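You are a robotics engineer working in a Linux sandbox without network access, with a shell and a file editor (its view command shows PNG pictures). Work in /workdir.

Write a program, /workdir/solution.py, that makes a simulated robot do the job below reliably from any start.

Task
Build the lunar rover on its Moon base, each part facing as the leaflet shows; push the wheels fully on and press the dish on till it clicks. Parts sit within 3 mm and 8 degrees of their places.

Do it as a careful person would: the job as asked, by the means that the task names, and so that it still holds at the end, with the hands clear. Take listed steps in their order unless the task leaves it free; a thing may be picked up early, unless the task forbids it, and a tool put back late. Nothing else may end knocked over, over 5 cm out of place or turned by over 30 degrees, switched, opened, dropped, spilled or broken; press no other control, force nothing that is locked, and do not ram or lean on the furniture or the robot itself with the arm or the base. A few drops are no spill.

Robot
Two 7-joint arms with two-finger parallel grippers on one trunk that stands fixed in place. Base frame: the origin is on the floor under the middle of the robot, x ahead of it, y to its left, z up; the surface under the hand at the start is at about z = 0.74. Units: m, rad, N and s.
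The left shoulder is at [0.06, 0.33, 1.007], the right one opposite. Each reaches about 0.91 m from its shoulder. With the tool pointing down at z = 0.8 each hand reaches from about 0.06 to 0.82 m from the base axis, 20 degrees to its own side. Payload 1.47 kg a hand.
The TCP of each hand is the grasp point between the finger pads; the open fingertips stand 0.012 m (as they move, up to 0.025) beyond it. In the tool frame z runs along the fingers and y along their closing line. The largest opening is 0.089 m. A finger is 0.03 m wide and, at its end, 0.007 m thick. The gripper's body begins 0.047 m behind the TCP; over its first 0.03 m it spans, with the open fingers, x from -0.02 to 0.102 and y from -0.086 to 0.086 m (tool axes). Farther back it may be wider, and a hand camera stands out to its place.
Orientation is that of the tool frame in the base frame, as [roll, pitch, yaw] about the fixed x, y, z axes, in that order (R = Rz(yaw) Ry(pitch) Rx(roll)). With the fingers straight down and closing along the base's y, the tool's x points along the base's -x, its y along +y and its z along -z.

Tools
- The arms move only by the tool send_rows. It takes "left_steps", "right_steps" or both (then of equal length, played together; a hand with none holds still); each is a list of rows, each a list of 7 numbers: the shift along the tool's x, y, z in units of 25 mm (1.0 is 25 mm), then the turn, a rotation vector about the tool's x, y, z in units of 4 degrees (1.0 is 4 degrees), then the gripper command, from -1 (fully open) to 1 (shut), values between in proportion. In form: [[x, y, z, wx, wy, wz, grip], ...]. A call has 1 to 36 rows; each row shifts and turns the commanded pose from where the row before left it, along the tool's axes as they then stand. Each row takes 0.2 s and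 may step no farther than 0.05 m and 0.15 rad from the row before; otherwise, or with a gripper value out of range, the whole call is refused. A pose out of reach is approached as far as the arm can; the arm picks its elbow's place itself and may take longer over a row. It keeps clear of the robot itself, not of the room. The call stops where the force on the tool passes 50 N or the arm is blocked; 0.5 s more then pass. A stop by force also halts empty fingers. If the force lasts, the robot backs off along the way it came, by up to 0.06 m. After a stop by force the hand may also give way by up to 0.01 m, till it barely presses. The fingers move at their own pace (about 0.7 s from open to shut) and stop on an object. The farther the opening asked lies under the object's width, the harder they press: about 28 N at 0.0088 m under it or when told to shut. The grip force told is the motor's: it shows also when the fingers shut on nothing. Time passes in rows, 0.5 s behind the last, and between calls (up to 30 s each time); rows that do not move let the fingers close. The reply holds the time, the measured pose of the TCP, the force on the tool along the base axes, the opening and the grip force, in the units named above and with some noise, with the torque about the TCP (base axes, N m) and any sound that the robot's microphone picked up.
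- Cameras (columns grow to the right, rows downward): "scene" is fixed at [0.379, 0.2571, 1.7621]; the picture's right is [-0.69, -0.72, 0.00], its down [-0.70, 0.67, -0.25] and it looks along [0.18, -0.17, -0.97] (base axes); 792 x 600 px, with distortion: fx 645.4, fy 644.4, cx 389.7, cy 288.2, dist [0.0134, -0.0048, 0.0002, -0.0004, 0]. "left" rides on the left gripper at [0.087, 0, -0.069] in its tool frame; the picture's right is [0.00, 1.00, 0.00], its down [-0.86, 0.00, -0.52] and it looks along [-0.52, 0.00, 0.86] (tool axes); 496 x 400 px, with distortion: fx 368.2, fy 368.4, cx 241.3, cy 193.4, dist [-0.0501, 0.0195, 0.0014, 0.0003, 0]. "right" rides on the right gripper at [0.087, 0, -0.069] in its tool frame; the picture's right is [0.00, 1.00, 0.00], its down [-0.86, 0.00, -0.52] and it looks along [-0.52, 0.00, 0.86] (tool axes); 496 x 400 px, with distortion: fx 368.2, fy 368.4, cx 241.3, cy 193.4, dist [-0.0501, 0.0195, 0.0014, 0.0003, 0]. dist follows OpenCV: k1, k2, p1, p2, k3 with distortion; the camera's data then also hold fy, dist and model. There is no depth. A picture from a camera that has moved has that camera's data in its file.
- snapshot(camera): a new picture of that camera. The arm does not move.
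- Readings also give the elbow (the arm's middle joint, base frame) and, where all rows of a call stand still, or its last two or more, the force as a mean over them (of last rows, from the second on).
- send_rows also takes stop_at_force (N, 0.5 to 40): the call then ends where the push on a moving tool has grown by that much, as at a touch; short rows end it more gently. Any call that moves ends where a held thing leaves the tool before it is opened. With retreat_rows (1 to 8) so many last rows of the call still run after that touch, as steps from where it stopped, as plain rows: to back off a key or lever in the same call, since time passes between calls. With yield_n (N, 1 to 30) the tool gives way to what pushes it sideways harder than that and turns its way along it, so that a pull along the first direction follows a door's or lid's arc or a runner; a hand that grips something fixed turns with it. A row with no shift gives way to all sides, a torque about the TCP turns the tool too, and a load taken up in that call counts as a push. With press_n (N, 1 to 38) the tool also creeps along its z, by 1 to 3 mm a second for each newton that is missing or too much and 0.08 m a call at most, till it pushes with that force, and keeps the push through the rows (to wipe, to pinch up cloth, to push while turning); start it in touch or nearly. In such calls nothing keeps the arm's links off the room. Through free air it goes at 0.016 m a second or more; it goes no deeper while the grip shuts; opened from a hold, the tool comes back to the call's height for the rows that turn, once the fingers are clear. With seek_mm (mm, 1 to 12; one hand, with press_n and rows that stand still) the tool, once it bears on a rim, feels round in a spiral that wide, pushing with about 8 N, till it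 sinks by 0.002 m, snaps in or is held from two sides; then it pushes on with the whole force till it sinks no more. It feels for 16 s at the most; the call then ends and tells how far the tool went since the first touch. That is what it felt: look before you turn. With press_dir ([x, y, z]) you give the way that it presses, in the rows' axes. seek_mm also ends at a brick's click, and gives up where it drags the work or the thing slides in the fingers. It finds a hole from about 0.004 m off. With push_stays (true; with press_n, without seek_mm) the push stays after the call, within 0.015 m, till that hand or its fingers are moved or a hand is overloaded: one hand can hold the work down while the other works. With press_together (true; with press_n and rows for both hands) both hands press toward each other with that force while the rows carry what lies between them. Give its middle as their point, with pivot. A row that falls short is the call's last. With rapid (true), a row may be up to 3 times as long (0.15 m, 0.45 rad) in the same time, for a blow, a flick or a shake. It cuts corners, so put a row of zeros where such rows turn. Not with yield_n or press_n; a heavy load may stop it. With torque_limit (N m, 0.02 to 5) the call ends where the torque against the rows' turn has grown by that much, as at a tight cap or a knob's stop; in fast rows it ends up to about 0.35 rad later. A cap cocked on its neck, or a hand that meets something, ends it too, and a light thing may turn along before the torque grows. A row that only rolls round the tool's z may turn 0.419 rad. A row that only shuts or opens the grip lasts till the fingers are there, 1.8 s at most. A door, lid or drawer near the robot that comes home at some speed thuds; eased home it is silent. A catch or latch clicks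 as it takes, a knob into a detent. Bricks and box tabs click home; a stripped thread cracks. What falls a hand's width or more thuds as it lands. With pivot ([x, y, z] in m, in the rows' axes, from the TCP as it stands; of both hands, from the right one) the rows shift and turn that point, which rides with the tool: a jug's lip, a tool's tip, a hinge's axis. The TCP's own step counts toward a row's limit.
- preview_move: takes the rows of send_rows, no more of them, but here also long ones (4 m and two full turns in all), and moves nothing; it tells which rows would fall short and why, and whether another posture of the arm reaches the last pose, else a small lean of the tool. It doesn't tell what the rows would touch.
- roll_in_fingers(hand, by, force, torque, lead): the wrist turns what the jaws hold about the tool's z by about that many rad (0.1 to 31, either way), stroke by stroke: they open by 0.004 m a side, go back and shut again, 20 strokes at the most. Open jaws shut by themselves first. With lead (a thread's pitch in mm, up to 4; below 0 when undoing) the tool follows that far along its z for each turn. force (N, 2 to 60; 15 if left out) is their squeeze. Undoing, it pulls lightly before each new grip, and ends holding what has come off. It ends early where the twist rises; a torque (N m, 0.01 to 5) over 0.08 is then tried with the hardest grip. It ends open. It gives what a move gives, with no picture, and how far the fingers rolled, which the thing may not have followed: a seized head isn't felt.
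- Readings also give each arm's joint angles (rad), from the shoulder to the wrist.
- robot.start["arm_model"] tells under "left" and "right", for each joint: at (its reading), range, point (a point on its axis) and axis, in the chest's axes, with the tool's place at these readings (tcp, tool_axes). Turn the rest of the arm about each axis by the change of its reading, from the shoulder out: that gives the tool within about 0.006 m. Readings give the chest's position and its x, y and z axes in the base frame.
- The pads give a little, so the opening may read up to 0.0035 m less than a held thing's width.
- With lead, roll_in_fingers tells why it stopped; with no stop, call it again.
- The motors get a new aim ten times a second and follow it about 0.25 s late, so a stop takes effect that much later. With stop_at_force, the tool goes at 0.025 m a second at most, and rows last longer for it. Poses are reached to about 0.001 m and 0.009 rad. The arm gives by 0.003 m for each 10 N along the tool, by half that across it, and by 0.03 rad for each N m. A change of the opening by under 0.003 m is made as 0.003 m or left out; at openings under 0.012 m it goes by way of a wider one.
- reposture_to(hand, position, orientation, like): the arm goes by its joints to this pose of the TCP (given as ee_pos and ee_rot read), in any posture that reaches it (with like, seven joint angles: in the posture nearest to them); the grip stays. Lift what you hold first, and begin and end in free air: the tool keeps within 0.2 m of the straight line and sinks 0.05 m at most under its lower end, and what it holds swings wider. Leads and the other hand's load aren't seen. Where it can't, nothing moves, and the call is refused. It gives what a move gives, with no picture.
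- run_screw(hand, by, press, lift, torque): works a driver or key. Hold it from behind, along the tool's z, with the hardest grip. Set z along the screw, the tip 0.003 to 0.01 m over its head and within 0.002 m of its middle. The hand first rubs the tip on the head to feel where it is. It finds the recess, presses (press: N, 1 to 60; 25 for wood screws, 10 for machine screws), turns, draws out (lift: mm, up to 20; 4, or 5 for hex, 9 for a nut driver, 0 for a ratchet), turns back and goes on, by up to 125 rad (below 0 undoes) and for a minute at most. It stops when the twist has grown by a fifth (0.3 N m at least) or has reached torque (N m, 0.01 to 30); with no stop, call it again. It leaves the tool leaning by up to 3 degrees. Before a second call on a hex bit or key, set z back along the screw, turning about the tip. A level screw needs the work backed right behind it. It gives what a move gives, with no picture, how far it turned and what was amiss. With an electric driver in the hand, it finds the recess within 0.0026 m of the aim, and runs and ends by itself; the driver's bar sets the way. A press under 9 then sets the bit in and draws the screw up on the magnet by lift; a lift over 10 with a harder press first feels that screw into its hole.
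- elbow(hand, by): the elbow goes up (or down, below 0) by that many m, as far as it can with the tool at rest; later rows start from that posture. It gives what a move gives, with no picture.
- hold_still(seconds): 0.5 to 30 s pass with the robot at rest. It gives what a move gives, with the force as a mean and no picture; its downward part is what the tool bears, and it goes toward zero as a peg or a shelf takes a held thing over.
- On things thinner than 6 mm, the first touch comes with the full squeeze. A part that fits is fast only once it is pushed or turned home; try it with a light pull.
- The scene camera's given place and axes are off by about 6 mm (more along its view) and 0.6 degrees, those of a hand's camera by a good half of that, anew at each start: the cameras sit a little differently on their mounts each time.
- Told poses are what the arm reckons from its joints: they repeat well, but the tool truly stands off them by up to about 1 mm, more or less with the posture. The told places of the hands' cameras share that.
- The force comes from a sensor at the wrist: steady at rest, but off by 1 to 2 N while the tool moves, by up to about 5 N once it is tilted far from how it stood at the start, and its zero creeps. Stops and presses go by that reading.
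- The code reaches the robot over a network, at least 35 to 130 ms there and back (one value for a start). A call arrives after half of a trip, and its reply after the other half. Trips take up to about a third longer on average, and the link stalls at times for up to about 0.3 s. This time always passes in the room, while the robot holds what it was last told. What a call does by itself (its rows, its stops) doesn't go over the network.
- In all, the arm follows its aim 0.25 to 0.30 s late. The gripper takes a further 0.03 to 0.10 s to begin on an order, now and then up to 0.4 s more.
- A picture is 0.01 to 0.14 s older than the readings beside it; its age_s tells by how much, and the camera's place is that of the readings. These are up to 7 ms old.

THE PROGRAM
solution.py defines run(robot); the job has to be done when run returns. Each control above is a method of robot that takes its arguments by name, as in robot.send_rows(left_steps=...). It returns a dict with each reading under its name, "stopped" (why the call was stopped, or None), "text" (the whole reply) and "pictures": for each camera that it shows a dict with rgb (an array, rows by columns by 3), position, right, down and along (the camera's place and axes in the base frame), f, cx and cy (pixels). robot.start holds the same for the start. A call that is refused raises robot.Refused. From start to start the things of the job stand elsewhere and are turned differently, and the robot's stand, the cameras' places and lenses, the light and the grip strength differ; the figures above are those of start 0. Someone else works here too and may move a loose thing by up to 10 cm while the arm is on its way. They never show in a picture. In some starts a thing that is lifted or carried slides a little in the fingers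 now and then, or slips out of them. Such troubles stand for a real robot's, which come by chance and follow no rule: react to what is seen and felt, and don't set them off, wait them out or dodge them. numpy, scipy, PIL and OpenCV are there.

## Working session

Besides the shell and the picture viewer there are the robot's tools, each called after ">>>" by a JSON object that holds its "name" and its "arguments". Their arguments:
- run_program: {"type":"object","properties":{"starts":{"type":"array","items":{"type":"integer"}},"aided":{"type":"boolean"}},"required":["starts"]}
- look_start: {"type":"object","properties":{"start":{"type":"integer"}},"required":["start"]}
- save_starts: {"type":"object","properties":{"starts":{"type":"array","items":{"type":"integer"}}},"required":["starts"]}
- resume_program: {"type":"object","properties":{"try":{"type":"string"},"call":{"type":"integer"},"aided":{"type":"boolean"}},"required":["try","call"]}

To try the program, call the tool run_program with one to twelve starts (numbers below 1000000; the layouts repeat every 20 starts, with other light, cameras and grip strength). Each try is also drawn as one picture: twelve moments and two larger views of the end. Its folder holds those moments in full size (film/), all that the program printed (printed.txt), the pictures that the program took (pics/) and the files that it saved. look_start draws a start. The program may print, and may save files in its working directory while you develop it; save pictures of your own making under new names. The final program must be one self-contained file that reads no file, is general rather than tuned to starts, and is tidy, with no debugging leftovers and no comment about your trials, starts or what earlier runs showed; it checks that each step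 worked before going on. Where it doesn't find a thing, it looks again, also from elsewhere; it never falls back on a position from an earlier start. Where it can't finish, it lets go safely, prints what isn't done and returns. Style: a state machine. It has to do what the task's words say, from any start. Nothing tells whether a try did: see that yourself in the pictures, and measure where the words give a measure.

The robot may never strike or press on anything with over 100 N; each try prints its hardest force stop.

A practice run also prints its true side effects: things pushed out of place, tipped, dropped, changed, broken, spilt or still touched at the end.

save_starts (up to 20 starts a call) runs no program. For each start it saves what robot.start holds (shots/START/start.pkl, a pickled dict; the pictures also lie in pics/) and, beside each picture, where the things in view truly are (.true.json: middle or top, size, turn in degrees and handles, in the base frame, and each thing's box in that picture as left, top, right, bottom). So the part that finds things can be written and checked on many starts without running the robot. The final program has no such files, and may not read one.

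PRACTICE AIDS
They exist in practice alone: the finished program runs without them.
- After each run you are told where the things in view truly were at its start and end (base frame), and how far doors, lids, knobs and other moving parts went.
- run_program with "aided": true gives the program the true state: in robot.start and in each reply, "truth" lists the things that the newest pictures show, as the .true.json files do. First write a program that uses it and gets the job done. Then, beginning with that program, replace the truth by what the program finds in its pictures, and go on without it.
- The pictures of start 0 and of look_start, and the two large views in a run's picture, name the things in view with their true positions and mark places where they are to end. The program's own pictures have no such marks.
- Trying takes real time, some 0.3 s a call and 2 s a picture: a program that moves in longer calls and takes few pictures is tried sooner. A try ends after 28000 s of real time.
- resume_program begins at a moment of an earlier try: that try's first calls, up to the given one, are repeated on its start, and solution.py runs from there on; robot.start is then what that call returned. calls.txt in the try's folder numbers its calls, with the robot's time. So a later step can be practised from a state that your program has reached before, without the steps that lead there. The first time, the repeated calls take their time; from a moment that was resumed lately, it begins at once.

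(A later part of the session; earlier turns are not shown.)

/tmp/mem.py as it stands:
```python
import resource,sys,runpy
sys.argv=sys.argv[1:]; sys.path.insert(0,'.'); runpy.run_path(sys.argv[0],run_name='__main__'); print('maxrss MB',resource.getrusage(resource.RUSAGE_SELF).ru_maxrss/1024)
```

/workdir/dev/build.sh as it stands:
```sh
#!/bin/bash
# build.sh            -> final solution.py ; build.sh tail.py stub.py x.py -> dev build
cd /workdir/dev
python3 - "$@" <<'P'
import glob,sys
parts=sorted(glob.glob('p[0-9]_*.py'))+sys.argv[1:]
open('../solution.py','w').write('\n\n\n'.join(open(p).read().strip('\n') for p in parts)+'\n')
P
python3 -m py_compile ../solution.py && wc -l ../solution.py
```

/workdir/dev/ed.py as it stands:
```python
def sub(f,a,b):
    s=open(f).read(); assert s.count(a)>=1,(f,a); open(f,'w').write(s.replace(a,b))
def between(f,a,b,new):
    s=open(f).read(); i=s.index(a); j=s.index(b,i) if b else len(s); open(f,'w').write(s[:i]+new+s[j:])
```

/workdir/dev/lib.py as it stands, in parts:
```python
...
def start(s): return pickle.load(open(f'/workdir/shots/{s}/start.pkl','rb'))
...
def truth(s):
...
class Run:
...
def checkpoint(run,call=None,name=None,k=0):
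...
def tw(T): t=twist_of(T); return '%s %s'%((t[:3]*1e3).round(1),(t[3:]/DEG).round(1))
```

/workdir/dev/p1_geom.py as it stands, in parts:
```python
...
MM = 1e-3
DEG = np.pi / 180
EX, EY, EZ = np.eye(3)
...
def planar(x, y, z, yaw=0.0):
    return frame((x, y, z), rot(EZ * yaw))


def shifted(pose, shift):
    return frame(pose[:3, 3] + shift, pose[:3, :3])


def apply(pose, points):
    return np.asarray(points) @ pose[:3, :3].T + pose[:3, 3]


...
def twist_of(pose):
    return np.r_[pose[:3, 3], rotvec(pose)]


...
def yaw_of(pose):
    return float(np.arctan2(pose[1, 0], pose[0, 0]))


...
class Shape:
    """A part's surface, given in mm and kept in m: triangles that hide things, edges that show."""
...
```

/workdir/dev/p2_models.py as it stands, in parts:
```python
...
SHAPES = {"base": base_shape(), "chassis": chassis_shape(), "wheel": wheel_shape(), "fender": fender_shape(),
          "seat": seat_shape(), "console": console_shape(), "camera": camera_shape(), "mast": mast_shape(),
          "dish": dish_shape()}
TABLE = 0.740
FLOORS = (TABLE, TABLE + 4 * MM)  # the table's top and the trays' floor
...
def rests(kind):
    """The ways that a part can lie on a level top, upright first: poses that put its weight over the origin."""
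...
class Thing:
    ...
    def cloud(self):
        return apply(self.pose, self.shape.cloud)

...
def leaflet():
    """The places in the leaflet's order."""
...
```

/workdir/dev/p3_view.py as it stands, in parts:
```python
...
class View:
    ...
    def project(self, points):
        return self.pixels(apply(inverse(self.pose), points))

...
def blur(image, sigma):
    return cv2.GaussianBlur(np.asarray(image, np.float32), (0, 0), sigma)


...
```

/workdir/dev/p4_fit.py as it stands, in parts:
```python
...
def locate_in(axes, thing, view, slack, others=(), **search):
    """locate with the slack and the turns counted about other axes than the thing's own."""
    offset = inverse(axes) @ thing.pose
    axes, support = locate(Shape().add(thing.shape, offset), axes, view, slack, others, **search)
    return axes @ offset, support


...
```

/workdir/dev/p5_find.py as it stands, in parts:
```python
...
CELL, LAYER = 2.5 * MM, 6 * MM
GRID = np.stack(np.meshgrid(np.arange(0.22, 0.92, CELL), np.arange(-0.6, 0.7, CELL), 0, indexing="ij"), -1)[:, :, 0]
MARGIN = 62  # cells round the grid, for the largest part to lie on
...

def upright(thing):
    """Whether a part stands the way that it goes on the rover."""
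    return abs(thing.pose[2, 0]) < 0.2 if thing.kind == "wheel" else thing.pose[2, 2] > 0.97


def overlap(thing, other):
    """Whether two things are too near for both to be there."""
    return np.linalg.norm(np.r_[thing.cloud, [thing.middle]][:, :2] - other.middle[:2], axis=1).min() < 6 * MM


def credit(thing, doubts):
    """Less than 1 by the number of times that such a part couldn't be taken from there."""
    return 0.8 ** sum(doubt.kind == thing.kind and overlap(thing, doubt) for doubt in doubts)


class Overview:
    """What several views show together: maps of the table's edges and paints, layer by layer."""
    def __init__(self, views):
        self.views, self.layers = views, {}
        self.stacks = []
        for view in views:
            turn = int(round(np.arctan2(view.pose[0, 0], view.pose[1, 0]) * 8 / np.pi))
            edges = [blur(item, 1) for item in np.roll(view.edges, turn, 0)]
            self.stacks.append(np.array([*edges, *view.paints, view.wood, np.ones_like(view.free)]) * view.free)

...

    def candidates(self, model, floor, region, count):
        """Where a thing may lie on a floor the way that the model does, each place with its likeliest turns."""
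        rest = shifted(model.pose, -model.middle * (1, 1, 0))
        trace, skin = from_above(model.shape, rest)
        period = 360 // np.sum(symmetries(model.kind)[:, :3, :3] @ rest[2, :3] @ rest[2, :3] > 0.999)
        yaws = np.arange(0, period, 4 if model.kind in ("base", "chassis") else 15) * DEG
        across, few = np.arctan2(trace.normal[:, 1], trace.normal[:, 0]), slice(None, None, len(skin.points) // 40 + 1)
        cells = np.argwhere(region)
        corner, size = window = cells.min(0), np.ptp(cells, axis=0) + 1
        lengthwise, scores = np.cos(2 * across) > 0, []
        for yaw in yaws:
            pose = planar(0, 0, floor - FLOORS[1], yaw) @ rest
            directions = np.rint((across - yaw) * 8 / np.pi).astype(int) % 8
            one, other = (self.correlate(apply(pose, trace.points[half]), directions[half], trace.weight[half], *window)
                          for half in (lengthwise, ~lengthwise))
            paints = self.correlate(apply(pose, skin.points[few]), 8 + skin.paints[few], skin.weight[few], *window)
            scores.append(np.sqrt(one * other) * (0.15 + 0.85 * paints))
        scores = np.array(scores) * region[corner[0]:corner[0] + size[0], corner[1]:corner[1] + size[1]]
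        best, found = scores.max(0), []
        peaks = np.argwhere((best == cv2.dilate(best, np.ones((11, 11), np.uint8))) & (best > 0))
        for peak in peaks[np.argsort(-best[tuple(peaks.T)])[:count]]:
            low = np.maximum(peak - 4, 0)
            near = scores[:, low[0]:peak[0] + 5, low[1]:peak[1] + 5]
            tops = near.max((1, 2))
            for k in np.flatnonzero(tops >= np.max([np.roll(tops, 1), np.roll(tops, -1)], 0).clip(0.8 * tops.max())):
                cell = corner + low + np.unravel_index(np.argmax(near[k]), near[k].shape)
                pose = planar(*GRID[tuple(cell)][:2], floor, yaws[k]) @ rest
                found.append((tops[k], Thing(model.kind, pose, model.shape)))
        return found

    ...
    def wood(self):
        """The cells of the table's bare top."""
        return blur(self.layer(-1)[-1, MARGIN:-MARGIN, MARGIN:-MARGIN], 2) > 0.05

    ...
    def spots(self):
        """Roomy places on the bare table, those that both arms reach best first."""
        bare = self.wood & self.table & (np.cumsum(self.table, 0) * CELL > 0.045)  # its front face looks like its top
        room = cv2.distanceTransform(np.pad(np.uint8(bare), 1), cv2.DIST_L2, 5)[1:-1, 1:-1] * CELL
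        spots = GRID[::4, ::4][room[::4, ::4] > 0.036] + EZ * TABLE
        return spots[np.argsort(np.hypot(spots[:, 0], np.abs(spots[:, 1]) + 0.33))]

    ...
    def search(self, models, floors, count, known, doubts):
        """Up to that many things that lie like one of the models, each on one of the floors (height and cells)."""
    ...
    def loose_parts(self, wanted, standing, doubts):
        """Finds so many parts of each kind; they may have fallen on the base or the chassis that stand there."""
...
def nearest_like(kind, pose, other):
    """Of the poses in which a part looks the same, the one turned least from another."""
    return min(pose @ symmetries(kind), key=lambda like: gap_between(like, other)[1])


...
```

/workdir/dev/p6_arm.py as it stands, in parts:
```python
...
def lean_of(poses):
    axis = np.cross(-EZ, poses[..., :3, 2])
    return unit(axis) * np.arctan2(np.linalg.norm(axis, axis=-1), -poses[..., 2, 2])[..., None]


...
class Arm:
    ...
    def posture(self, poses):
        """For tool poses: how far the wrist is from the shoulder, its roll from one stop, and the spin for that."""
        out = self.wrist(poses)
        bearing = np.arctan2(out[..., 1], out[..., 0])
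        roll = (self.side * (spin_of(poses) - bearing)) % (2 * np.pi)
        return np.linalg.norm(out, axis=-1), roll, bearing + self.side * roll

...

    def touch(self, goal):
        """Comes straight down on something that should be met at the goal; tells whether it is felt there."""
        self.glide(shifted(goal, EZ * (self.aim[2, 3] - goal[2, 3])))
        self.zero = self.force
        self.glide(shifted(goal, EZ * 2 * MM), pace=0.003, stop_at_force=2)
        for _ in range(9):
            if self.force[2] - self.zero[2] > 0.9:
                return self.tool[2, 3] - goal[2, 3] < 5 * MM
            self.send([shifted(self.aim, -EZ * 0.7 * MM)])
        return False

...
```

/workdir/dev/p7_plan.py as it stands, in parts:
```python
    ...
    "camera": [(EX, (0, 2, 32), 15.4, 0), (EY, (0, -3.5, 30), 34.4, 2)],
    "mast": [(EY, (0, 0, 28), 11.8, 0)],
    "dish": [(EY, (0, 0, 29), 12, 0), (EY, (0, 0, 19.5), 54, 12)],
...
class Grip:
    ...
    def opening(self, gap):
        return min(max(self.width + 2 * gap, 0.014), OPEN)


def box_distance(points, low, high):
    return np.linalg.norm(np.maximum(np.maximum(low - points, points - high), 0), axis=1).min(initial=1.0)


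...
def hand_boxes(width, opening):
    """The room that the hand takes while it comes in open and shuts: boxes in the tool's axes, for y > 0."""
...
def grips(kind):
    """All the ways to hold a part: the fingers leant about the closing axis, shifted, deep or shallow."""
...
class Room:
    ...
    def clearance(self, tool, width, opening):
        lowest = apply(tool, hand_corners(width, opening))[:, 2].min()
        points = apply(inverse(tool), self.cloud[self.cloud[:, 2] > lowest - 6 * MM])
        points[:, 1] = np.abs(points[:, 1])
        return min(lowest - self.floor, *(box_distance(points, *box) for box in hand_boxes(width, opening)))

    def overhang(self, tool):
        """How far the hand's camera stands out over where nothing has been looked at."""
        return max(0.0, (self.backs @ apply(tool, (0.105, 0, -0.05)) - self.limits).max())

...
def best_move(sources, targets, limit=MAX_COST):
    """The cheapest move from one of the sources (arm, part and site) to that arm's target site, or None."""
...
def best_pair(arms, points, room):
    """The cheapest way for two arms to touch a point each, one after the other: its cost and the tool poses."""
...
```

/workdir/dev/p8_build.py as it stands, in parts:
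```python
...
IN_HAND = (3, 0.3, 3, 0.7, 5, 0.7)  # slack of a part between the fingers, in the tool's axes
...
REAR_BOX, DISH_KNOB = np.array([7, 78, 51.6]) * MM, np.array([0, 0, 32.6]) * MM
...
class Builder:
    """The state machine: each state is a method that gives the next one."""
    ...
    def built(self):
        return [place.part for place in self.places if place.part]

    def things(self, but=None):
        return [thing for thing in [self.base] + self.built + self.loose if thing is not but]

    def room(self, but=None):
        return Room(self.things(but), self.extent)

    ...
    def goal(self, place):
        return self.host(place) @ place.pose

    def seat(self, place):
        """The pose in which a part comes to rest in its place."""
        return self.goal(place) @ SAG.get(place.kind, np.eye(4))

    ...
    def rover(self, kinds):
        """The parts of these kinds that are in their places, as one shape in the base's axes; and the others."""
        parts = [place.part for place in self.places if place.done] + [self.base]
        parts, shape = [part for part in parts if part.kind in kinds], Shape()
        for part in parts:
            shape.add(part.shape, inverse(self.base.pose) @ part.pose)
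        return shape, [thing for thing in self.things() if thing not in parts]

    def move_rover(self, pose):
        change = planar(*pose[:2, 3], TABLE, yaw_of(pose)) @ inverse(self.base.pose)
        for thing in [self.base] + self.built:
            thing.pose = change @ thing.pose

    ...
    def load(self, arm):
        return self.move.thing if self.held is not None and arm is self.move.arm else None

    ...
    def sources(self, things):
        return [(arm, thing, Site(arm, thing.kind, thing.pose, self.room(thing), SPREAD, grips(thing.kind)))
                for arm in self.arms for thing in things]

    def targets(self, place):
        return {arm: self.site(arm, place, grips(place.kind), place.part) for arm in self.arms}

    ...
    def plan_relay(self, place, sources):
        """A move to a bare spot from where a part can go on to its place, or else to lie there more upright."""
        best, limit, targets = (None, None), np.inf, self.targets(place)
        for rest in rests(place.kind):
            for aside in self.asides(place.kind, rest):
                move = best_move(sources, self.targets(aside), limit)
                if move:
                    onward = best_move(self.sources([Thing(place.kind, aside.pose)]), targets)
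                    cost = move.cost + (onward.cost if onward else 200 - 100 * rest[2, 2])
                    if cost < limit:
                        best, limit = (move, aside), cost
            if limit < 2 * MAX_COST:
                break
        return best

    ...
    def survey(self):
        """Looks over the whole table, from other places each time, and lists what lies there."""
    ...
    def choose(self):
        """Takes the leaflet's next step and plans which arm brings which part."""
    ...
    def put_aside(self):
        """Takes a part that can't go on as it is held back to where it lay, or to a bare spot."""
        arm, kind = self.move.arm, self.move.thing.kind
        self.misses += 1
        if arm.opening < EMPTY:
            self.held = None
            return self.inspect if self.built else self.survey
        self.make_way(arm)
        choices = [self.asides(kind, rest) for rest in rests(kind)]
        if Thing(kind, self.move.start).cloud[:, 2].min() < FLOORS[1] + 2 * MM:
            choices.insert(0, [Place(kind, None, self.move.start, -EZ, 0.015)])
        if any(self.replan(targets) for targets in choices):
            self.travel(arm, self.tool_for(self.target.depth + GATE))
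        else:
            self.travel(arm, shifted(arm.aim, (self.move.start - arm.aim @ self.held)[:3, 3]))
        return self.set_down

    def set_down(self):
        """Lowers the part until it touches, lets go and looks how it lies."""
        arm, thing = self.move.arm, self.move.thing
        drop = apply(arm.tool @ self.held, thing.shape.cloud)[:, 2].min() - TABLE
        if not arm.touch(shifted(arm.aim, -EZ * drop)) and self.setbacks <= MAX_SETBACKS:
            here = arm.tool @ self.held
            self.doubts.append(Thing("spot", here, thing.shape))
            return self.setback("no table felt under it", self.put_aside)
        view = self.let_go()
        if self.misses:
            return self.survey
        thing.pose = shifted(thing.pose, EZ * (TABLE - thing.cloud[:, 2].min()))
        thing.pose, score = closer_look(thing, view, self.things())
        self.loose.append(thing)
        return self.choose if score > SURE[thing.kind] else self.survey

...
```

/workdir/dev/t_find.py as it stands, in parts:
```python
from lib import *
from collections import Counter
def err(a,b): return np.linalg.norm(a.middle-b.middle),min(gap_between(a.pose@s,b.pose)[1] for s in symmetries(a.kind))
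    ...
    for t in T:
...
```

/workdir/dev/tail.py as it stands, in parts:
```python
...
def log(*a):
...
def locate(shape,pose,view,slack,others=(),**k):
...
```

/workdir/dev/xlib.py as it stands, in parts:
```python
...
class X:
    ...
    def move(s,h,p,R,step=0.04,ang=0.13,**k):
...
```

```bash
cd /workdir/dev; python3 - <<'P'
from ed import *
between('p5_find.py','            self.stacks.append(','    def candidates','''            self.stacks.append(np.uint8(255 * np.array([*edges, *view.paints]) * view.free))

    def fuse(self, stacks, height):
        """The means of the views' maps on the grid at that height."""
        total = 0
        for view, stack in zip(self.views, stacks):
            coarse = view.project(GRID[::4, ::4] + (1.5 * CELL, 1.5 * CELL, height))
            pixels = cv2.resize(coarse.astype(np.float32), GRID.shape[1::-1])
            total = total + np.array([cv2.remap(item, pixels, None, cv2.INTER_LINEAR) for item in [*stack, view.free]])
        return total[:-1] / (total[-1] + 0.3)

    def layer(self, index):
        """Edges in eight directions and the six paints, at that many layers over the trays' floor."""
        if index not in self.layers:
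            maps = np.uint8(self.fuse(self.stacks, FLOORS[1] + index * LAYER) + 0.5)
            self.layers[index] = np.pad(maps, ((0, 0), (MARGIN, MARGIN), (MARGIN, MARGIN)))
        return self.layers[index]

    def correlate(self, points, channels, weights, corner, size):
        """For each cell of a window, the weighted mean of the maps at these points round it."""
        mean = np.zeros(size, np.float32)
        cells = np.rint(points / (CELL, CELL, LAYER)).astype(int) + (*(corner + MARGIN), 0)
        for (x, y, z), channel, share in zip(cells, channels, weights / np.cumsum(weights)):
            cv2.accumulateWeighted(self.layer(z)[channel, x:x + size[0], y:y + size[1]], mean, share)
        return mean / 255

''')
sub('p5_find.py','''return blur(self.layer(-1)[-1, MARGIN:-MARGIN, MARGIN:-MARGIN], 2) > 0.05''','''return blur(self.fuse([[view.wood * view.free] for view in self.views], TABLE)[0], 2) > 0.05''')
P
(python3 /tmp/mem.py t_find.py 019_start221 019_start225 019_start227 015_start103 > /tmp/a.txt 2>&1 &  python3 /tmp/mem.py t_find.py 019_start229 019_start230 019_start232 015_start104 > /tmp/b.txt 2>&1; wait); cat /tmp/a.txt /tmp/b.txt
cd ..; n=$(grep -n "CHOOSE" runs/019_start229/dev.txt | wc -l); grep -v "^   #" runs/019_start229/dev.txt | awk '/APPROACH seat/{f=1} f' | grep -v "find_rover\|GRASP\|CARRY\|CHOOSE\|measure_held" | cut -c1-150
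```

```text
221 16 16 max 3.3 mm 1.3 deg [] 1106 24s
225 16 16 max 2.1 mm 7.2 deg [] 826 21s
227 16 16 max 3.0 mm 7.3 deg [] 959 23s
103 16 16 max 0.8 mm 0.9 deg [] 1970 22s
maxrss MB 588.48046875
229 16 16 max 1.9 mm 1.7 deg [] 1115 27s
230 16 16 max 1.6 mm 7.1 deg [] 1716 20s
232 16 16 max 2.3 mm 3.5 deg [] 1277 23s
104 16 16 max 3.2 mm 0.7 deg [] 1027 23s
maxrss MB 587.37890625
#1366 t0 r3481 APPROACH seat left [639. 219. 744.] cost 4.3 w6 lean 10/10 roll 103/60
   v192 closer seat score 0.44 moved [ 1.  -1.4  0. ] [-0.  -0.   0.1]
   v193 grasp sup 0.56 moved [-0.  -0.3  0. ] [-0.1 -0.   0.6]
#1381 t2268 r3501 ALIGN seat 
#1388 t2280 r3515 INSERT seat 
#1400 t2294 r3548 RELEASE seat off [0.1 0.1 0.9] [ 0.2  0.2 -0.3]
   v196 release sup 0.74 moved [0.7 0.  1.5] [ 0.1  0.1 -0.6]
   judge seat short 1.5 aside 0.7 turn 0.6 sup 0.74 True
#1405 t0 r3555 APPROACH seat left [573. 221. 744.] cost 2.1 w6 lean 0/0 roll 280/240
   v197 closer seat score 0.49 moved [ 0.9 -1.   0. ] [ 0.  -0.   0.3]
   v198 grasp sup 0.62 moved [ 0.1 -0.4  0. ] [ 0.  -0.  -0.2]
#1422 t2328 r3577 ALIGN seat 
#1431 t2343 r3594 INSERT seat 
#1443 t2358 r3615 RELEASE seat off [ 0.2 -0.2  1. ] [-0.4  0.2  0.2]
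   v201 release sup 0.76 moved [-0.1 -0.   0.9] [0.2 0.3 0.1]
   judge seat short 0.9 aside 0.1 turn 0.4 sup 0.76 True
#1448 t0 r3623 APPROACH console left [513. 226. 744.] cost 1.3 w28 lean 0/0 roll 191/146
   v202 closer console score 0.71 moved [ 0.9 -0.2 -0. ] [-0.   0.  -0.3]
   v203 grasp sup 0.72 moved [-0.3  0.   0. ] [-0.  -0.1  0. ]
#1464 t2392 r3645 ALIGN console 
#1471 t2405 r3661 INSERT console 
#1473 t2410 r3672 RELEASE console off [-0.1  0.2  0.6] [0.  0.2 0.1]
   v206 release sup 0.83 moved [-0.1  0.3  0.3] [0.1 0.2 0. ]
   judge console short 0.3 aside 0.3 turn 0.2 sup 0.83 True
#1478 t0 r3680 APPROACH camera left [706. 217. 744.] cost 3.0 w15 lean 0/0 roll 189/143
   v207 closer camera score 0.70 moved [ 1.1 -0.5  0. ] [-0.   0.  -0.7]
   v208 grasp sup 0.67 moved [-0.3 -0.1  0.1] [ 0.  -0.   0.3]
#1495 t2442 r3701 ALIGN camera 
#1502 t2454 r3713 INSERT camera 
#1503 t2458 r3722 RELEASE camera off [-0.5  0.1  0.7] [-0.   0.   0.1]
   v211 release sup 0.72 moved [-0.2  0.7  1. ] [ 0.7 -0.1 -0. ]
   judge camera short 1.0 aside 0.6 turn 0.7 sup 0.72 True
#1508 t0 r3729 APPROACH mast right [ 692. -343.  744.] cost 7.6 w12 lean 0/0 roll 330/222
   v212 closer mast score 0.20 moved [-1.2  0.4 -0. ] [ 0.  -0.1 -2.8]
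   v213 grasp sup 0.65 moved [-0.2 -0.1  0. ] [-0.  -0.  -0.5]
#1532 t2503 r3760 ALIGN mast 
#1539 t2515 r3776 INSERT mast 
#1541 t2520 r3787 RELEASE mast off [0.4 0.4 0.4] [-0.2  0.1  0.3]
   v216 release sup 0.66 moved [ 0.1 -0.1  0.2] [-0.1  0.2  0.3]
   judge mast short 0.2 aside 0.3 turn 0.2 sup 0.66 True
#1546 t0 r3795 APPROACH dish right [ 598. -350.  744.] cost 9.0 w12 lean 10/10 roll 78/325
   v217 closer dish score 0.54 moved [-1.   0.6 -0.1] [ 0.   0.  -2.3]
   v218 grasp sup 0.69 moved [ 0.2 -0.1 -0.1] [0. 0. 1.]
#1567 t2562 r3825 ALIGN dish 
   v219 measure_host sup 0.66 moved [-0.4 -0.2 -0. ] [ 0.2  0.2 -0.1]
   v220 measure_host sup 0.66 moved [ 0.  0. -0.] [-0.   0.1  0. ]
#1574 t2573 r3839 INSERT dish 
#1575 t2576 r3844 RELEASE dish off [ 0.9 -0.6  1.3] [-0.3 -0.1  0. ]
   v221 release sup 0.76 moved [-0.9 -0.3  1. ] [-0.3  0.5  0.5]
   judge dish short 1.0 aside 0.7 turn 0.6 sup 0.76 True
#1580 t0 r3851 PRESS dish 
   push [[0.1, -0.1, 1.7], [-0.1, 0.2, 2.4]] [np.float64(832.2), np.float64(907.2)]  
   push [[-0.5, -0.6, 3.7], [-0.3, 0.4, 3.9]] [np.float64(832.1), np.float64(907.1)]  
   push [[-1.2, -0.9, 5.2], [-0.4, 0.6, 5.2]] [np.float64(832.2), np.float64(907.1)]  
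   push [[-1.2, -0.9, 5.1], [-0.6, 0.5, 5.0]] [np.float64(832.2), np.float64(907.1)]  
   push [[-1.0, -0.7, 5.2], [-0.5, 0.6, 6.2]] [np.float64(832.3), np.float64(907.0)]  
   push [[-1.4, -0.9, 6.6], [-0.7, 0.7, 7.6]] [np.float64(832.5), np.float64(906.9)]  
   push [[-0.3, -0.6, 6.5], [-1.0, 0.4, 7.7]] [np.float64(832.4), np.float64(907.0)]  
   push [[-0.2, -0.6, 6.4], [-0.9, 0.6, 8.8]] [np.float64(832.4), np.float64(907.0)]  
   push [[-0.4, -0.6, 7.8], [-1.2, 0.8, 10.2]] [np.float64(832.4), np.float64(906.9)]  
   push [[-0.5, -0.6, 7.7], [-1.1, 0.7, 10.0]] [np.float64(832.4), np.float64(906.9)]  
   push [[-1.2, -0.7, 9.1], [-1.0, 0.7, 11.0]] [np.float64(832.5), np.float64(906.8)]  
   push [[-1.0, -0.8, 9.1], [-1.1, 1.0, 12.4]] [np.float64(832.5), np.float64(906.8)]  
   push [[-1.8, -1.2, 10.5], [-1.1, 1.0, 12.3]] [np.float64(832.6), np.float64(906.8)]  
   push [[-1.7, -1.1, 10.5], [-1.2, 1.1, 13.6]] [np.float64(832.6), np.float64(906.8)]  
   push [[-1.4, -1.0, 10.4], [-1.3, 1.1, 14.6]] [np.float64(832.7), np.float64(906.9)]  
   push [[-1.6, -0.4, 11.2], [-1.5, 1.1, 14.7]] [np.float64(832.6), np.float64(906.7)]  
   push [[-1.4, -0.3, 11.2], [-1.5, 1.4, 15.9]] [np.float64(832.6), np.float64(906.7)]  
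   push [[-2.0, -0.6, 12.3], [-1.7, 1.3, 17.1]] [np.float64(832.6), np.float64(906.6)]  
   push [[-1.9, -0.7, 12.5], [-1.4, 1.2, 17.1]] [np.float64(832.6), np.float64(906.6)]  
   push [[-0.8, -0.8, 13.2], [-1.9, 0.9, 18.4]] [np.float64(832.7), np.float64(906.6)]  
   push [[-0.8, -1.0, 13.1], [-1.8, 1.6, 19.4]] [np.float64(832.7), np.float64(906.8)]  
   push [[-1.5, -1.1, 14.6], [-2.0, 1.2, 20.5]] [np.float64(832.8), np.float64(906.7)]  
   push [[-1.3, -1.1, 14.5], [-2.0, 1.1, 20.3]] [np.float64(832.7), np.float64(906.7)]  
   push [[-1.4, -1.1, 14.4], [-1.7, 1.4, 21.4]] [np.float64(832.7), np.float64(906.6)]  
   push [[-0.5, 0.0, 15.2], [-2.4, 1.0, 21.7]] [np.float64(832.7), np.float64(905.8)] snap 
   push [[0.6, -0.3, 9.3], [-1.1, -0.1, 13.2]] [np.float64(832.4), np.float64(906.0)]  
   push [[0.1, -0.1, -0.1], [0.0, 0.0, -0.2]] [np.float64(848.1), np.float64(919.7)]  
#1640 t2668 r4343 INSPECT dish 
   v[224, 225] inplace wheel sup 0.59 shown 0.15 moved [-0.6  0.2 -0. ] [ 0.1 -0.2 -0.1]
   v[224, 225] inplace wheel sup 0.59 shown 0.17 moved [-0.7  0.1 -0.2] [ 0.2 -0.1 -0.1]
   v[224, 225] inplace wheel sup 0.69 shown 0.62 moved [ 0.  -0.3 -1.2] [-0.4  1.6  0.6]
   judge wheel short 0.0 aside 1.2 turn 1.7 sup 0.69 True
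   v[224, 225] inplace wheel sup 0.72 shown 0.57 moved [ 0.2  0.  -1.2] [-0.1  0.7  0.3]
   judge wheel short 0.2 aside 1.2 turn 0.8 sup 0.72 True
   v[224, 225] inplace fender sup 0.69 shown 0.96 moved [-0.2  0.1  0. ] [ 0.4 -0.6  0.4]
   judge fender short 0.2 aside 0.4 turn 4.0 sup 0.69 True
   v[224, 225] inplace fender sup 0.64 shown 0.96 moved [-0.  -0.2 -0.2] [-0.1 -0.4  0.8]
   judge fender short -0.1 aside 0.2 turn 4.1 sup 0.64 True
   v[224, 225] inplace fender sup 0.70 shown 1.00 moved [-0.4 -0.1  0. ] [0.1 0.3 0.4]
   judge fender short -0.0 aside 0.3 turn 4.8 sup 0.70 True
   v[224, 225] inplace fender sup 0.70 shown 1.00 moved [ 0.1  0.2 -0.6] [ 0.2 -1.8 -0.4]
   judge fender short -0.1 aside 0.3 turn 2.8 sup 0.70 True
   v[224, 225] inplace seat sup 0.80 shown 0.86 moved [ 0.2 -0.3  0.6] [-0.2  0.3 -0. ]
   judge seat short 0.6 aside 0.5 turn 0.4 sup 0.80 True
   v[224, 225] inplace seat sup 0.77 shown 1.00 moved [-0.2  0.   0.4] [0.4 0.3 0.2]
   judge seat short 0.4 aside 0.2 turn 0.6 sup 0.77 True
   v[224, 225] inplace console sup 0.78 shown 1.00 moved [0.  0.1 0.1] [-0.1  0.3  0.2]
   judge console short 0.1 aside 0.2 turn 0.4 sup 0.78 True
   v[224, 225] inplace camera sup 0.77 shown 1.00 moved [-0.  -0.1 -0.1] [-0.1  0.  -0.7]
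   judge camera short -0.1 aside 0.1 turn 0.7 sup 0.77 True
   v[224, 225] inplace mast sup 0.65 shown 0.81 moved [-0.2 -0.5  0.2] [-0.2 -0.2 -1. ]
   judge mast short 0.2 aside 0.4 turn 0.2 sup 0.65 True
   v[224, 225] inplace dish sup 0.70 shown 1.00 moved [-0.2 -0.2  0.6] [-0.1  0.8  0.5]
   judge dish short 0.6 aside 0.2 turn 0.8 sup 0.70 True
#1663 t0 r4376 FINISH dish 
```

```bash
cd /workdir/dev; python3 - <<'P'
from ed import *
between('p8_build.py','        pose, support = locate_in(pads, thing, view, IN_HAND','        pose = nearest_like(thing.kind, pose, thing.pose)','''        pose, support = thing.pose, 0.0
        for turns, depths in ((range(-6, 7, 2), range(-6, 7, 2)), (range(-36, 37, 4), range(-12, 13, 4))):
            if support < 0.5:
                fit = locate_in(pads, thing, view, IN_HAND, reach=45, turns=turns, axis=pads[:3, 1], depths=depths,
                                tries=3)
                pose, support = max((pose, support), fit, key=lambda fit: fit[1])
''')
P
cat > t_held.py <<'P'
from lib import *
for n in sys.argv[1:]:
    r=Run(n); ck=pickle.load(open(r.dir+'/ck.pkl','rb')); out=[]
    for f in r.log['fits']:
        if f['who']!='measure_held': continue
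        mv=twist_of(inverse(f['prior'])@f['pose'])
        if f['support']>.58 and np.linalg.norm(mv[:3])<.002: continue
        v=r.view(f['view']); sh=Shape(); sh.__dict__.update(f['shape']); res=[]
        for turns, depths in ((range(-6, 7, 2), range(-6, 7, 2)), (range(-36, 37, 4), range(-12, 13, 4))):
            p,q=locate(sh,f['prior'],v,IN_HAND,reach=45,turns=turns,axis=f['prior'][:3,1],depths=depths,tries=3); res.append('%.2f %s'%(q,tw(inverse(f['prior'])@p)))
        print(n[-3:],'v%d'%f['view'],len(sh.tris),' | '.join(res))
P
python3 t_held.py 019_start225 019_start221 019_start232 019_start230 017_start202 017_start213 017_start219 2>&1 | cut -c1-150
```

```text
225 v10 720 0.63 [0.1 0.1 3.2] [-0.2 -0.2  0.1] | 0.18 [-2.2  0.2 -0.1] [-0.1 35.5 -0.1]
221 v10 720 0.54 [0.1 0.  0.1] [-0.   0.1 -0.1] | 0.54 [0.1 0.  0.1] [-0.   0.1 -0.1]
221 v12 720 0.55 [0.1 0.  0.2] [-0.   0.2 -0. ] | 0.55 [0.1 0.  0.2] [-0.   0.2 -0. ]
221 v19 640 0.63 [-0.4 -0.1 -2.8] [-0.  -1.7  0.3] | 0.62 [-0.7 -0.1 -2.2] [ 0.  -1.3  0.3]
221 v20 640 0.52 [ 0.3 -0.   0.2] [-0.   0.6  0. ] | 0.52 [0.3 0.  0.2] [-0.1  0.6  0. ]
221 v24 640 0.72 [-1.  -0.1 -4.9] [ 0.5 -3.2 -0. ] | 0.72 [-1.  -0.  -4.9] [ 0.3 -3.2 -0. ]
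221 v81 152 0.57 [-1.3  0.   1.6] [ 0.7 -2.7 -0.1] | 0.78 [ 1.5  0.1 -2.9] [  1.4 -14.2   0.1]
232 v17 640 0.73 [-1.   0.  -5.4] [-0.4 -3.4  0. ] | 0.73 [-0.9  0.  -5.4] [-0.3 -3.5 -0. ]
232 v19 640 0.58 [0.2 0.1 0. ] [-0.3  0.2  0. ] | 0.58 [0.2 0.1 0. ] [-0.3  0.2  0. ]
232 v72 152 0.40 [0.8 0.  0. ] [-0.1 -2.6 -0.2] | 0.82 [-8.4  0.4  3.7] [-0.7 19.7 -1.3]
230 v70 152 0.40 [-2.7  0.6  1.7] [0.6 0.9 0.1] | 0.40 [-2.7  0.6  1.7] [0.6 0.9 0.1]
230 v71 152 0.44 [-0.6  0.1  1. ] [-0.1 -0.5  0.3] | 0.75 [16.2  0.   5.3] [  0.3 -27.1  -0.2]
230 v96 152 0.38 [-8.5 -0.1 -5.5] [0.3 1.7 0.4] | 0.72 [-12.4  -0.1   9.4] [-0.3 35.5 -0.2]
230 v118 152 0.22 [-0.2  0.3  0.1] [ 0.7  4.2 -0. ] | 0.35 [-6.3 -0.2  4.4] [ 0.2 33.5  1. ]
213 v23 640 0.55 [-0.4  0.   1. ] [-0.3  1.4  0. ] | 0.55 [-0.4  0.   1. ] [-0.3  1.4  0. ]
213 v28 640 0.54 [-1.1 -0.1  1.3] [-0.1  0.7  0.1] | 0.54 [-1.  -0.1  1.2] [-0.3  0.7  0.2]
219 v28 640 0.53 [-0.4 -0.1  0.8] [0.  0.6 0.1] | 0.53 [-0.5 -0.1  0.8] [0.  0.5 0.2]
219 v33 640 0.56 [-0.5  0.1  1. ] [-0.3  0.8  0.1] | 0.54 [-0.5  0.1  1. ] [-0.3  0.7  0.1]
219 v77 320 0.57 [ 0.1  0.  -0. ] [-0.1  0.   0.1] | 0.57 [ 0.1  0.  -0. ] [-0.1  0.   0.1]
219 v78 320 0.56 [ 0.1  0.  -0. ] [-0.1  0.2 -0. ] | 0.56 [ 0.1  0.  -0. ] [-0.1  0.2 -0. ]
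```

```bash
cd /workdir/dev; python3 - <<'P'
from ed import *
between('p8_build.py','        pose, support = thing.pose, 0.0\n        for turns','        pose = nearest_like(thing.kind, pose, thing.pose)','''        fits = [locate_in(pads, thing, view, IN_HAND, reach=45, turns=np.arange(-turns, turns + 1) * step,
                          axis=pads[:3, 1], depths=np.arange(-3, 4) * step, tries=3) for turns, step in ((3, 2), (9, 4))]
        pose, support = max(fits, key=lambda fit: fit[1])
''')
sub('p6_arm.py','''    def touch(self, goal):
        """Comes straight down on something that should be met at the goal; tells whether it is felt there."""''','''    def touch(self, goal, leeway=5 * MM):
        """Comes straight down on something; tells whether it is felt at the goal, or no more than leeway sooner."""''')
sub('p6_arm.py','goal[2, 3] < 5 * MM','goal[2, 3] < leeway')
sub('p8_build.py','arm.touch(shifted(arm.aim, -EZ * drop)) and','arm.touch(shifted(arm.aim, -EZ * drop), 9 * MM) and')
sub('p8_build.py','''        if Thing(kind, self.move.start).cloud[:, 2].min() < FLOORS[1] + 2 * MM:
''','''        former = Thing("spot", self.move.start, SHAPES[kind])
        if former.cloud[:, 2].min() < FLOORS[1] + 2 * MM and credit(former, self.doubts) == 1:
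''')
P
python3 /tmp/mem.py t_find.py 019_start221; python3 /tmp/mem.py lib.py; python3 - <<'P'
from lib import *
import tracemalloc
V,T=survey('019_start221')
tracemalloc.start()
O=Overview(V); print(tracemalloc.get_traced_memory())
base=O.search([Thing('base',np.eye(4))],[(TABLE,np.ones_like(O.table))],1,[],[]); print(tracemalloc.get_traced_memory()); tracemalloc.reset_peak()
F=base+O.loose_parts(Counter(p.kind for p in leaflet()),base,[]); print(tracemalloc.get_traced_memory())
r=Run('019_start229'); b=checkpoint(r,name='press'); t0=time.time()
pts=[apply(b.built[0].pose,REAR_BOX),apply(b.built[-1].pose,DISH_KNOB)]
res=[(best_pair(a,pts,b.room())[0]) for a in (b.arms,b.arms[::-1])]; print(res,time.time()-t0)
P
sed -n '1578,1640p' ../runs/019_start229/calls.txt | awk '{printf "%s:%s:%s ",$1,$2,substr($4,1,4)}'
```

```text
221 16 16 max 3.3 mm 1.3 deg [] 1106 20s
maxrss MB 429.953125
maxrss MB 86.484375
(130175314, 155969610)
(147998690, 309539172)
(184975451, 327979093)
[inf, np.float64(0.0033209609150572543)] 2.1390881538391113
1578:2582.7:hold 1579:2582.9:snap 1580:2586.0:send 1581:2587.5:repo 1582:2588.9:repo 1583:2590.2:send 1584:2591.4:hold 1585:2591.7:snap 1586:2593.8:send 1587:2600.3:send 1588:2601.3:send 1589:2602.3:send 1590:2603.4:send 1591:2605.2:send 1592:2606.9:repo 1593:2608.7:repo 1594:2610.3:repo 1595:2611.8:repo 1596:2612.9:send 1597:2614.2:hold 1598:2614.5:snap 1599:2616.6:send 1600:2618.2:send 1601:2619.3:send 1602:2620.3:send 1603:2621.3:send 1604:2622.3:send 1605:2623.4:send 1606:2624.7:send 1607:2625.7:send 1608:2626.7:send 1609:2627.7:send 1610:2628.8:send 1611:2629.8:send 1612:2630.9:send 1613:2631.9:send 1614:2633.0:send 1615:2634.0:send 1616:2635.1:send 1617:2636.1:send 1618:2637.1:send 1619:2638.2:send 1620:2639.2:send 1621:2640.2:send 1622:2641.3:send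 1623:2642.3:send 1624:2643.3:send 1625:2644.3:send 1626:2645.4:send 1627:2647.8:send 1628:2650.5:send 1629:2651.8:send 1630:2653.6:repo 1631:2655.4:repo 1632:2657.3:repo 1633:2658.3:send 1634:2659.5:send 1635:2661.9:repo 1636:2663.5:repo 1637:2665.1:repo 1638:2666.7:repo 1639:2668.5:send 1640:2670.3:send 
```

```bash
cd /workdir/dev; python3 - <<'P'
from ed import *
sub('p5_find.py','''        lengthwise, scores = np.cos(2 * across) > 0, []
        for yaw in yaws:
''','''        lengthwise, scores = np.cos(2 * across) > 0, np.empty((len(yaws), *size), np.float32)
        for k, yaw in enumerate(yaws):
''')
sub('p5_find.py','''            scores.append(np.sqrt(one * other) * (0.15 + 0.85 * paints))
        scores = np.array(scores) * region[''','''            scores[k] = np.sqrt(one * other) * (0.15 + 0.85 * paints)
        scores *= region[''')
P
cat > t_plan3.py <<'P'
# offline run of choose() on real survey data, moves applied ideally
from lib import *
class R: pass
for n in sys.argv[1:]:
    V,T=survey(n); r=R(); r.start=start(int(n.split('start')[1])%20); b=Builder(r); O=Overview(V); t0=time.time()
    b.move_rover(O.search([Thing('base',np.eye(4))],[(TABLE,np.ones_like(O.table))],1,[],[])[0].pose)
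    b.loose=O.loose_parts(Counter(p.kind for p in b.places),[b.base],[]); b.spots=O.spots(); b.extent=np.concatenate([t.cloud for t in b.things()]); out=[]
    while True:
        t1=time.time(); s=b.choose()
        if s!=b.approach: out.append(s.__name__); break
        m=b.move; m.thing.pose=m.end
        if b.target is b.place:
            b.loose.remove(m.thing); b.place.part=m.thing; b.place.done=True; m.thing.pose=b.seat(b.place); out.append('%s:%s%.0f'%(b.place.kind[:3],m.arm.name[0],m.cost))
        else: out.append('%s>(%.0f,%.0f):%s%.0f[%.0fs]'%(b.place.kind[:3],*m.end[:2,3]*1e3,m.arm.name[0],m.cost,time.time()-t1))
    print(n[-3:],' '.join(out),'%.0fs'%(time.time()-t0),flush=True)
P
(python3 /tmp/mem.py t_plan3.py 019_start225 019_start227 019_start229 019_start221 > /tmp/a.txt 2>&1 &  python3 /tmp/mem.py t_plan3.py 019_start230 019_start232 015_start103 015_start100 > /tmp/b.txt 2>&1; wait); cat /tmp/a.txt /tmp/b.txt
```

```text
225 cha:l3 whe:l5 whe:l6 whe:l7 whe:r3 fen:l14 fen:r7 fen>(495,0):r7[1s] fen:l15 fen>(495,0):r9[1s] fen:l9 sea:l1 sea:l1 con:l1 cam>(510,1):l2[1s] cam:l10 mas>(510,-0):r2[1s] mas>(550,-40):l0[3s] mas>(510,-0):l0[2s] mas>(550,-40):l0[2s] mas>(510,-0):l0[2s] mas>(550,-40):l0[2s] mas>(510,-0):l0[2s] mas>(550,-40):l0[2s] mas>(510,-0):l0[2s] mas>(550,-40):l0[2s] mas>(510,-0):l0[2s] mas>(550,-40):l0[2s] mas>(510,-0):l0[2s] mas>(550,-40):l0[2s] mas>(510,-0):l0[2s] mas>(550,-40):l0[2s] mas>(510,-0):l0[2s] mas>(550,-40):l0[2s] mas>(510,-0):l0[2s] mas>(550,-40):l0[2s] mas>(510,-0):l0[2s] mas>(550,-40):l0[2s] mas>(510,-0):l0[2s] mas>(550,-40):l0[2s] mas>(510,-0):l0[2s] mas>(550,-40):l0[2s] mas>(510,-0):l0[2s] mas>(550,-40):l0[2s] mas>(510,-0):l0[2s] mas>(550,-40):l0[2s] mas>(510,-0):l0[2s] mas>(550,-40):l0[2s] mas>(510,-0):l0[2s] mas>(550,-40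):l0[2s] finish 100s
227 cha:l7 whe:l5 whe:l4 whe:r4 whe:r3 fen:l15 fen:r14 fen:r8 fen:r6 sea:l1 sea:l1 con:l1 cam:l16 mas:r9 dis:r11 press 34s
229 cha:l1 whe:l7 whe:l7 whe:r3 whe:r3 fen:r7 fen:r6 fen>(495,-0):r5[1s] fen:l18 fen>(495,-0):r5[1s] fen:l9 sea:l4 sea:l2 con:l1 cam:l3 mas:r8 dis:r9 press 31s
221 cha:l1 whe:l3 whe:r3 whe:r3 whe:r3 fen:r11 fen:r6 fen:r7 fen:r6 sea:l1 sea:l1 con:l1 cam:l3 mas:r3 dis:r4 press 31s
maxrss MB 713.86328125
230 cha:l1 whe:l3 whe:l5 whe:r5 whe:r5 fen:l6 fen:r6 fen:r6 fen:r6 sea:l1 sea:l1 con:r1 cam:l3 mas:r3 dis:r4 press 32s
232 cha:l9 whe:l3 whe:r4 whe:r3 whe:r3 fen:r6 fen:r7 fen:r6 fen:r6 sea:l1 sea:l1 con:l1 cam:l7 mas:r3 dis:r4 press 26s
103 cha:l1 whe:l3 whe:l3 whe:l3 whe:l3 fen:l8 fen:r6 fen:l6 fen:l6 sea:l1 sea:l1 con:l4 cam:l3 mas:r5 dis:l4 press 27s
100 cha:l1 whe:l4 whe:l3 whe:r3 whe:r3 fen:l6 fen:l14 fen:r6 fen:r6 sea:l1 sea:l1 con:l1 cam:l4 mas:r18 dis:r12 press 32s
maxrss MB 675.265625
```

```bash
cd /workdir/dev; cat > t_x.py <<'P'
from lib import *
class R: pass
n='019_start225'
V,T=survey(n); r=R(); r.start=start(5); b=Builder(r)
b.move_rover([t for t in T if t.kind=='base'][0].pose); b.loose=[t for t in T if t.kind in('mast','dish')]; b.extent=np.concatenate([t.cloud for t in T])
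for p in b.places[:-2]: p.part=Thing(p.kind,b.seat(p)); p.done=True
for pl in b.places[-2:]:
  print(pl.kind,b.goal(pl)[:3,3],b.room().limits)
  for arm,site in b.targets(pl).items():
    rows=[]
    for i,g in enumerate(site.options):
        for k in np.flatnonzero(np.isfinite(site.costs[i])):
            t=site.tools[i,k]; rows.append((site.costs[i,k],g.cost,site.room.clearance(t,g.width,g.opening(site.gap))*1e3,site.room.overhang(t)*1e3,np.linalg.norm(lean_of(t))/DEG,arm.posture(t)[1]/DEG,arm.posture(t)[0],i))
    rows=np.array(rows).reshape(-1,8); ok=rows[rows[:,2]>1]; tot=ok[:,0]+ok[:,1]+ok[:,3]/4+np.maximum(0,5-ok[:,2])**2/2.5
    print(arm.name,len(rows),len(ok)); print(np.c_[tot,ok][np.argsort(tot)[:6]].round(2))
  pl.part=Thing(pl.kind,b.seat(pl)); pl.done=True
P
python3 t_x.py; sed -n 1,60p p1_geom.py | head -5
```

```text
mast [0.76652818 0.08078762 0.7892    ] [0.42641227 0.45005397]
left 312 0
[]
right 112 0
[]
dish [0.76652818 0.08078762 0.8472    ] [0.42641227 0.45005397]
left 2896 2840
[[ 10.07   5.35   4.73 125.79   0.    20.   336.04   0.61  50.  ]
 [ 10.07   5.35   4.73 125.79   0.    20.   336.04   0.61  13.  ]
 [ 10.3    5.58   4.73 125.79   0.    20.    26.01   0.61  13.  ]
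 [ 10.3    5.58   4.73 125.79   0.    20.    26.01   0.61  50.  ]
 [ 10.8    6.07   4.73 125.37   0.    30.   334.85   0.57  49.  ]
 [ 10.8    6.07   4.73 125.37   0.    30.   334.85   0.57  12.  ]]
right 1136 1104
[[ 14.33   9.61   4.73 121.62   0.    40.    31.07   0.61  11.  ]
 [ 14.33   9.61   4.73 121.62   0.    40.    31.07   0.61  48.  ]
 [ 14.44   9.71   4.73 121.62   0.    40.   337.68   0.6   48.  ]
 [ 14.44   9.71   4.73 121.62   0.    40.   337.68   0.6   11.  ]
 [ 14.48   9.76   4.73 121.62   0.    40.    13.23   0.6   48.  ]
 [ 14.48   9.76   4.73 121.62   0.    40.    13.23   0.6   11.  ]]
from collections import Counter
from copy import copy
from dataclasses import dataclass
from functools import cached_property, lru_cache
from itertools import product
```

View /workdir/runs/019_start225/pics/000_scene.png

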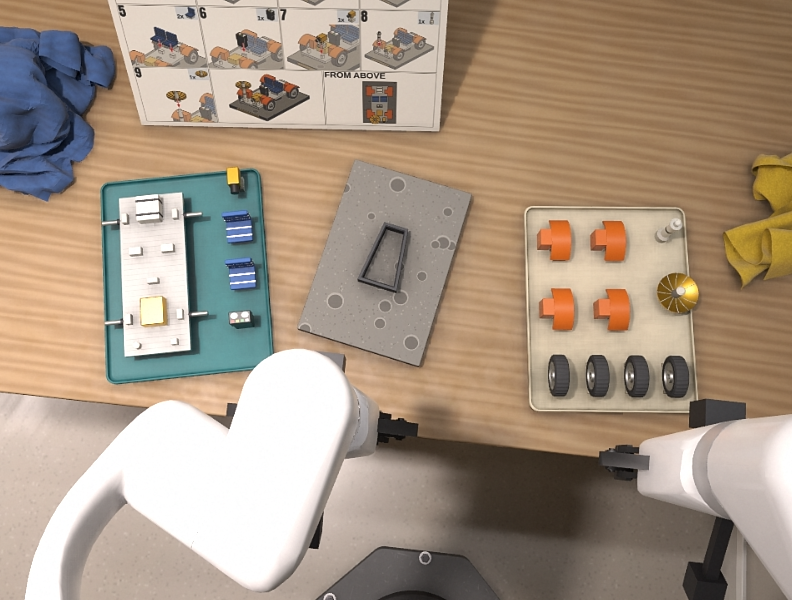

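```bash
cd /workdir/dev; cat >> t_x.py <<'P'
pl=b.places[-2]; pl.part=None; pl.done=False; b.places[-1].part=None
print([(g.cost,round(np.degrees(np.arccos(-g.pose[2,2]))),(g.pose[:3,3]*1e3).round().tolist()) for g in grips('mast') if g.pose[2,2]<0 and g.pose[1,1]>0 and g.cost<1][:40])
site=b.targets(pl)[b.arms[0]]; C=Counter()
for i,g in enumerate(site.options):
    for k in np.flatnonzero(np.isfinite(site.costs[i])):
        t=site.tools[i,k]
        for th in b.things():
            pts=apply(inverse(t),th.cloud); pts[:,1]=abs(pts[:,1])
            for j,box in enumerate(hand_boxes(g.width,g.opening(site.gap))):
                if box_distance(pts,*box)<.001: C[th.kind,j,round(np.linalg.norm(lean_of(t))/DEG)]+=1
print(C)
P
python3 t_x.py | tail -2
```

```text
[(0.7, 90, [-14.0, 0.0, 35.0]), (0.7, 90, [-11.0, 0.0, 35.0]), (0.7, 80, [-12.0, 0.0, 37.0]), (0.7, 80, [-10.0, 0.0, 37.0]), (0.7, 70, [-11.0, 0.0, 39.0]), (0.7, 70, [-8.0, 0.0, 38.0]), (0.0, 0, [0.0, 0.0, 39.0]), (0.7, 0, [7.0, 0.0, 39.0]), (0.7, 0, [-7.0, 0.0, 39.0]), (0.7, 70, [11.0, 0.0, 39.0]), (0.7, 70, [8.0, 0.0, 38.0]), (0.7, 80, [12.0, 0.0, 37.0]), (0.7, 80, [10.0, 0.0, 37.0]), (0.7, 90, [14.0, 0.0, 35.0]), (0.7, 90, [11.0, 0.0, 35.0])]
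Counter({('fender', 0, 30): 96, ('fender', 1, 30): 92, ('fender', 0, 20): 72, ('fender', 1, 40): 68, ('chassis', 0, 30): 64, ('fender', 1, 20): 64, ('chassis', 0, 20): 60, ('fender', 0, 40): 56, ('chassis', 0, 40): 36, ('console', 3, 40): 36, ('seat', 4, 30): 36, ('seat', 4, 40): 20, ('wheel', 0, 20): 20, ('camera', 0, 40): 16, ('camera', 0, 30): 16, ('chassis', 4, 40): 12, ('console', 4, 40): 12, ('camera', 1, 40): 8, ('wheel', 0, 40): 8, ('wheel', 0, 30): 8})
```

```bash
cd /workdir/dev; python3 - <<'P'
from ed import *
sub('p7_plan.py','"mast": [(EY, (0, 0, 28), 11.8, 0)],','"mast": [(EY, (0, 0, 28), 11.8, 0), (EY, (0, 0, 56.5), 16, 3)],')
P
cat > t_feas.py <<'P'
# feasibility of every step for base poses at the edge of the range, parts taken from a spot
from lib import *
class R: pass
r=R(); r.start=start(5)
for x,y in eval(sys.argv[1]):
  for yaw in range(0,360,30):
    b=Builder(r); b.move_rover(planar(x,y,TABLE,(yaw+10)*DEG)); b.extent=np.r_[b.base.cloud,[[x+.11,y+.2,.74]]]; out=[]; worst=0
    sp=(x-.17,0) if x>.55 else (x+.05,y-.2)
    for pl in b.places:
        if pl.kind!='chassis':
            things=[Thing(pl.kind,planar(*sp,TABLE,a*DEG)@rests(pl.kind)[0]) for a in (0,90,180,270)]
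            m=best_move(b.sources(things),b.targets(pl)); c=m.cost if m else 99
            if c>20: out.append('%s:%.0f'%(pl.kind[:3],c))
        pl.part=Thing(pl.kind,b.seat(pl)); pl.done=True
    pts=[apply(b.built[0].pose,REAR_BOX),apply(b.built[-1].pose,DISH_KNOB)]
    c=min(best_pair(a,pts,b.room())[0] for a in (b.arms,b.arms[::-1]))
    if c>30: out.append('press:%.0f'%c)
    if out: print(x,y,yaw+10,*out,flush=True)
P
python3 t_plan3.py 019_start225 &
python3 t_feas.py "[(.67,.12),(.65,0)]"; wait; python3 - <<'P'
from lib import *
print([(s,*[(t.pose[:2,3]*1e3).round().astype(int).tolist()+[round(yaw_of(t.pose)/DEG)] for t in truth(s) if t.kind=='base']) for s in range(20)])
P
```

```text
225 cha:l3 whe:l5 whe:l6 whe:l7 whe:r3 fen:l14 fen:r7 fen>(495,0):r7[1s] fen:l15 fen>(495,0):r9[1s] fen:l9 sea:l1 sea:l1 con:l1 cam>(510,1):l2[1s] cam:l10 mas:r17 dis:r21 press 34s
0.65 0 160 fen:21
0.65 0 340 fen:21
[(0, [555, 104, -176]), (1, [587, 32, -105]), (2, [503, 70, 13]), (3, [481, 180, -96]), (4, [595, 64, -102]), (5, [670, 124, 79]), (6, [482, -15, 105]), (7, [630, 64, 62]), (8, [553, 75, 113]), (9, [637, 10, -152]), (10, [441, 4, -81]), (11, [393, 96, -114]), (12, [505, 21, 57]), (13, [520, 39, -81]), (14, [527, -45, 107]), (15, [525, 37, -104]), (16, [537, -41, -86]), (17, [635, 9, -64]), (18, [530, 25, -78]), (19, [413, 61, -110])]
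```

```bash
cd /workdir/dev; python3 - <<'P'
from ed import *
between('p5_find.py','def upright(thing):','def overlap','''def uprightness(kind, pose):
    """The cosine of a part's tilt from the way that it goes on the rover."""
    return np.hypot(*pose[2, 1:3]) if kind == "wheel" else pose[2, 2]


def upright(thing):
    return uprightness(thing.kind, thing.pose) > 0.97


''')
sub('p8_build.py','''                    cost = move.cost + (onward.cost if onward else 200 - 100 * rest[2, 2])
                    if cost < limit:
''','''                    gain = uprightness(place.kind, rest) - uprightness(place.kind, move.start)
                    cost = move.cost + (onward.cost if onward else 300 - 100 * gain if gain > 0.1 else np.inf)
                    if cost < limit:
''')
P
python3 t_plan3.py 019_start229; ./build.sh tail.py
```

```text
229 cha:l1 whe:l7 whe:l7 whe:r3 whe:r3 fen:r7 fen:r6 fen>(495,-0):r5[1s] fen:l18 fen>(495,-0):r5[1s] fen:l9 sea:l4 sea:l2 con:l1 cam:l3 mas:r7 dis:r9 press 39s
2103 ../solution.py
```

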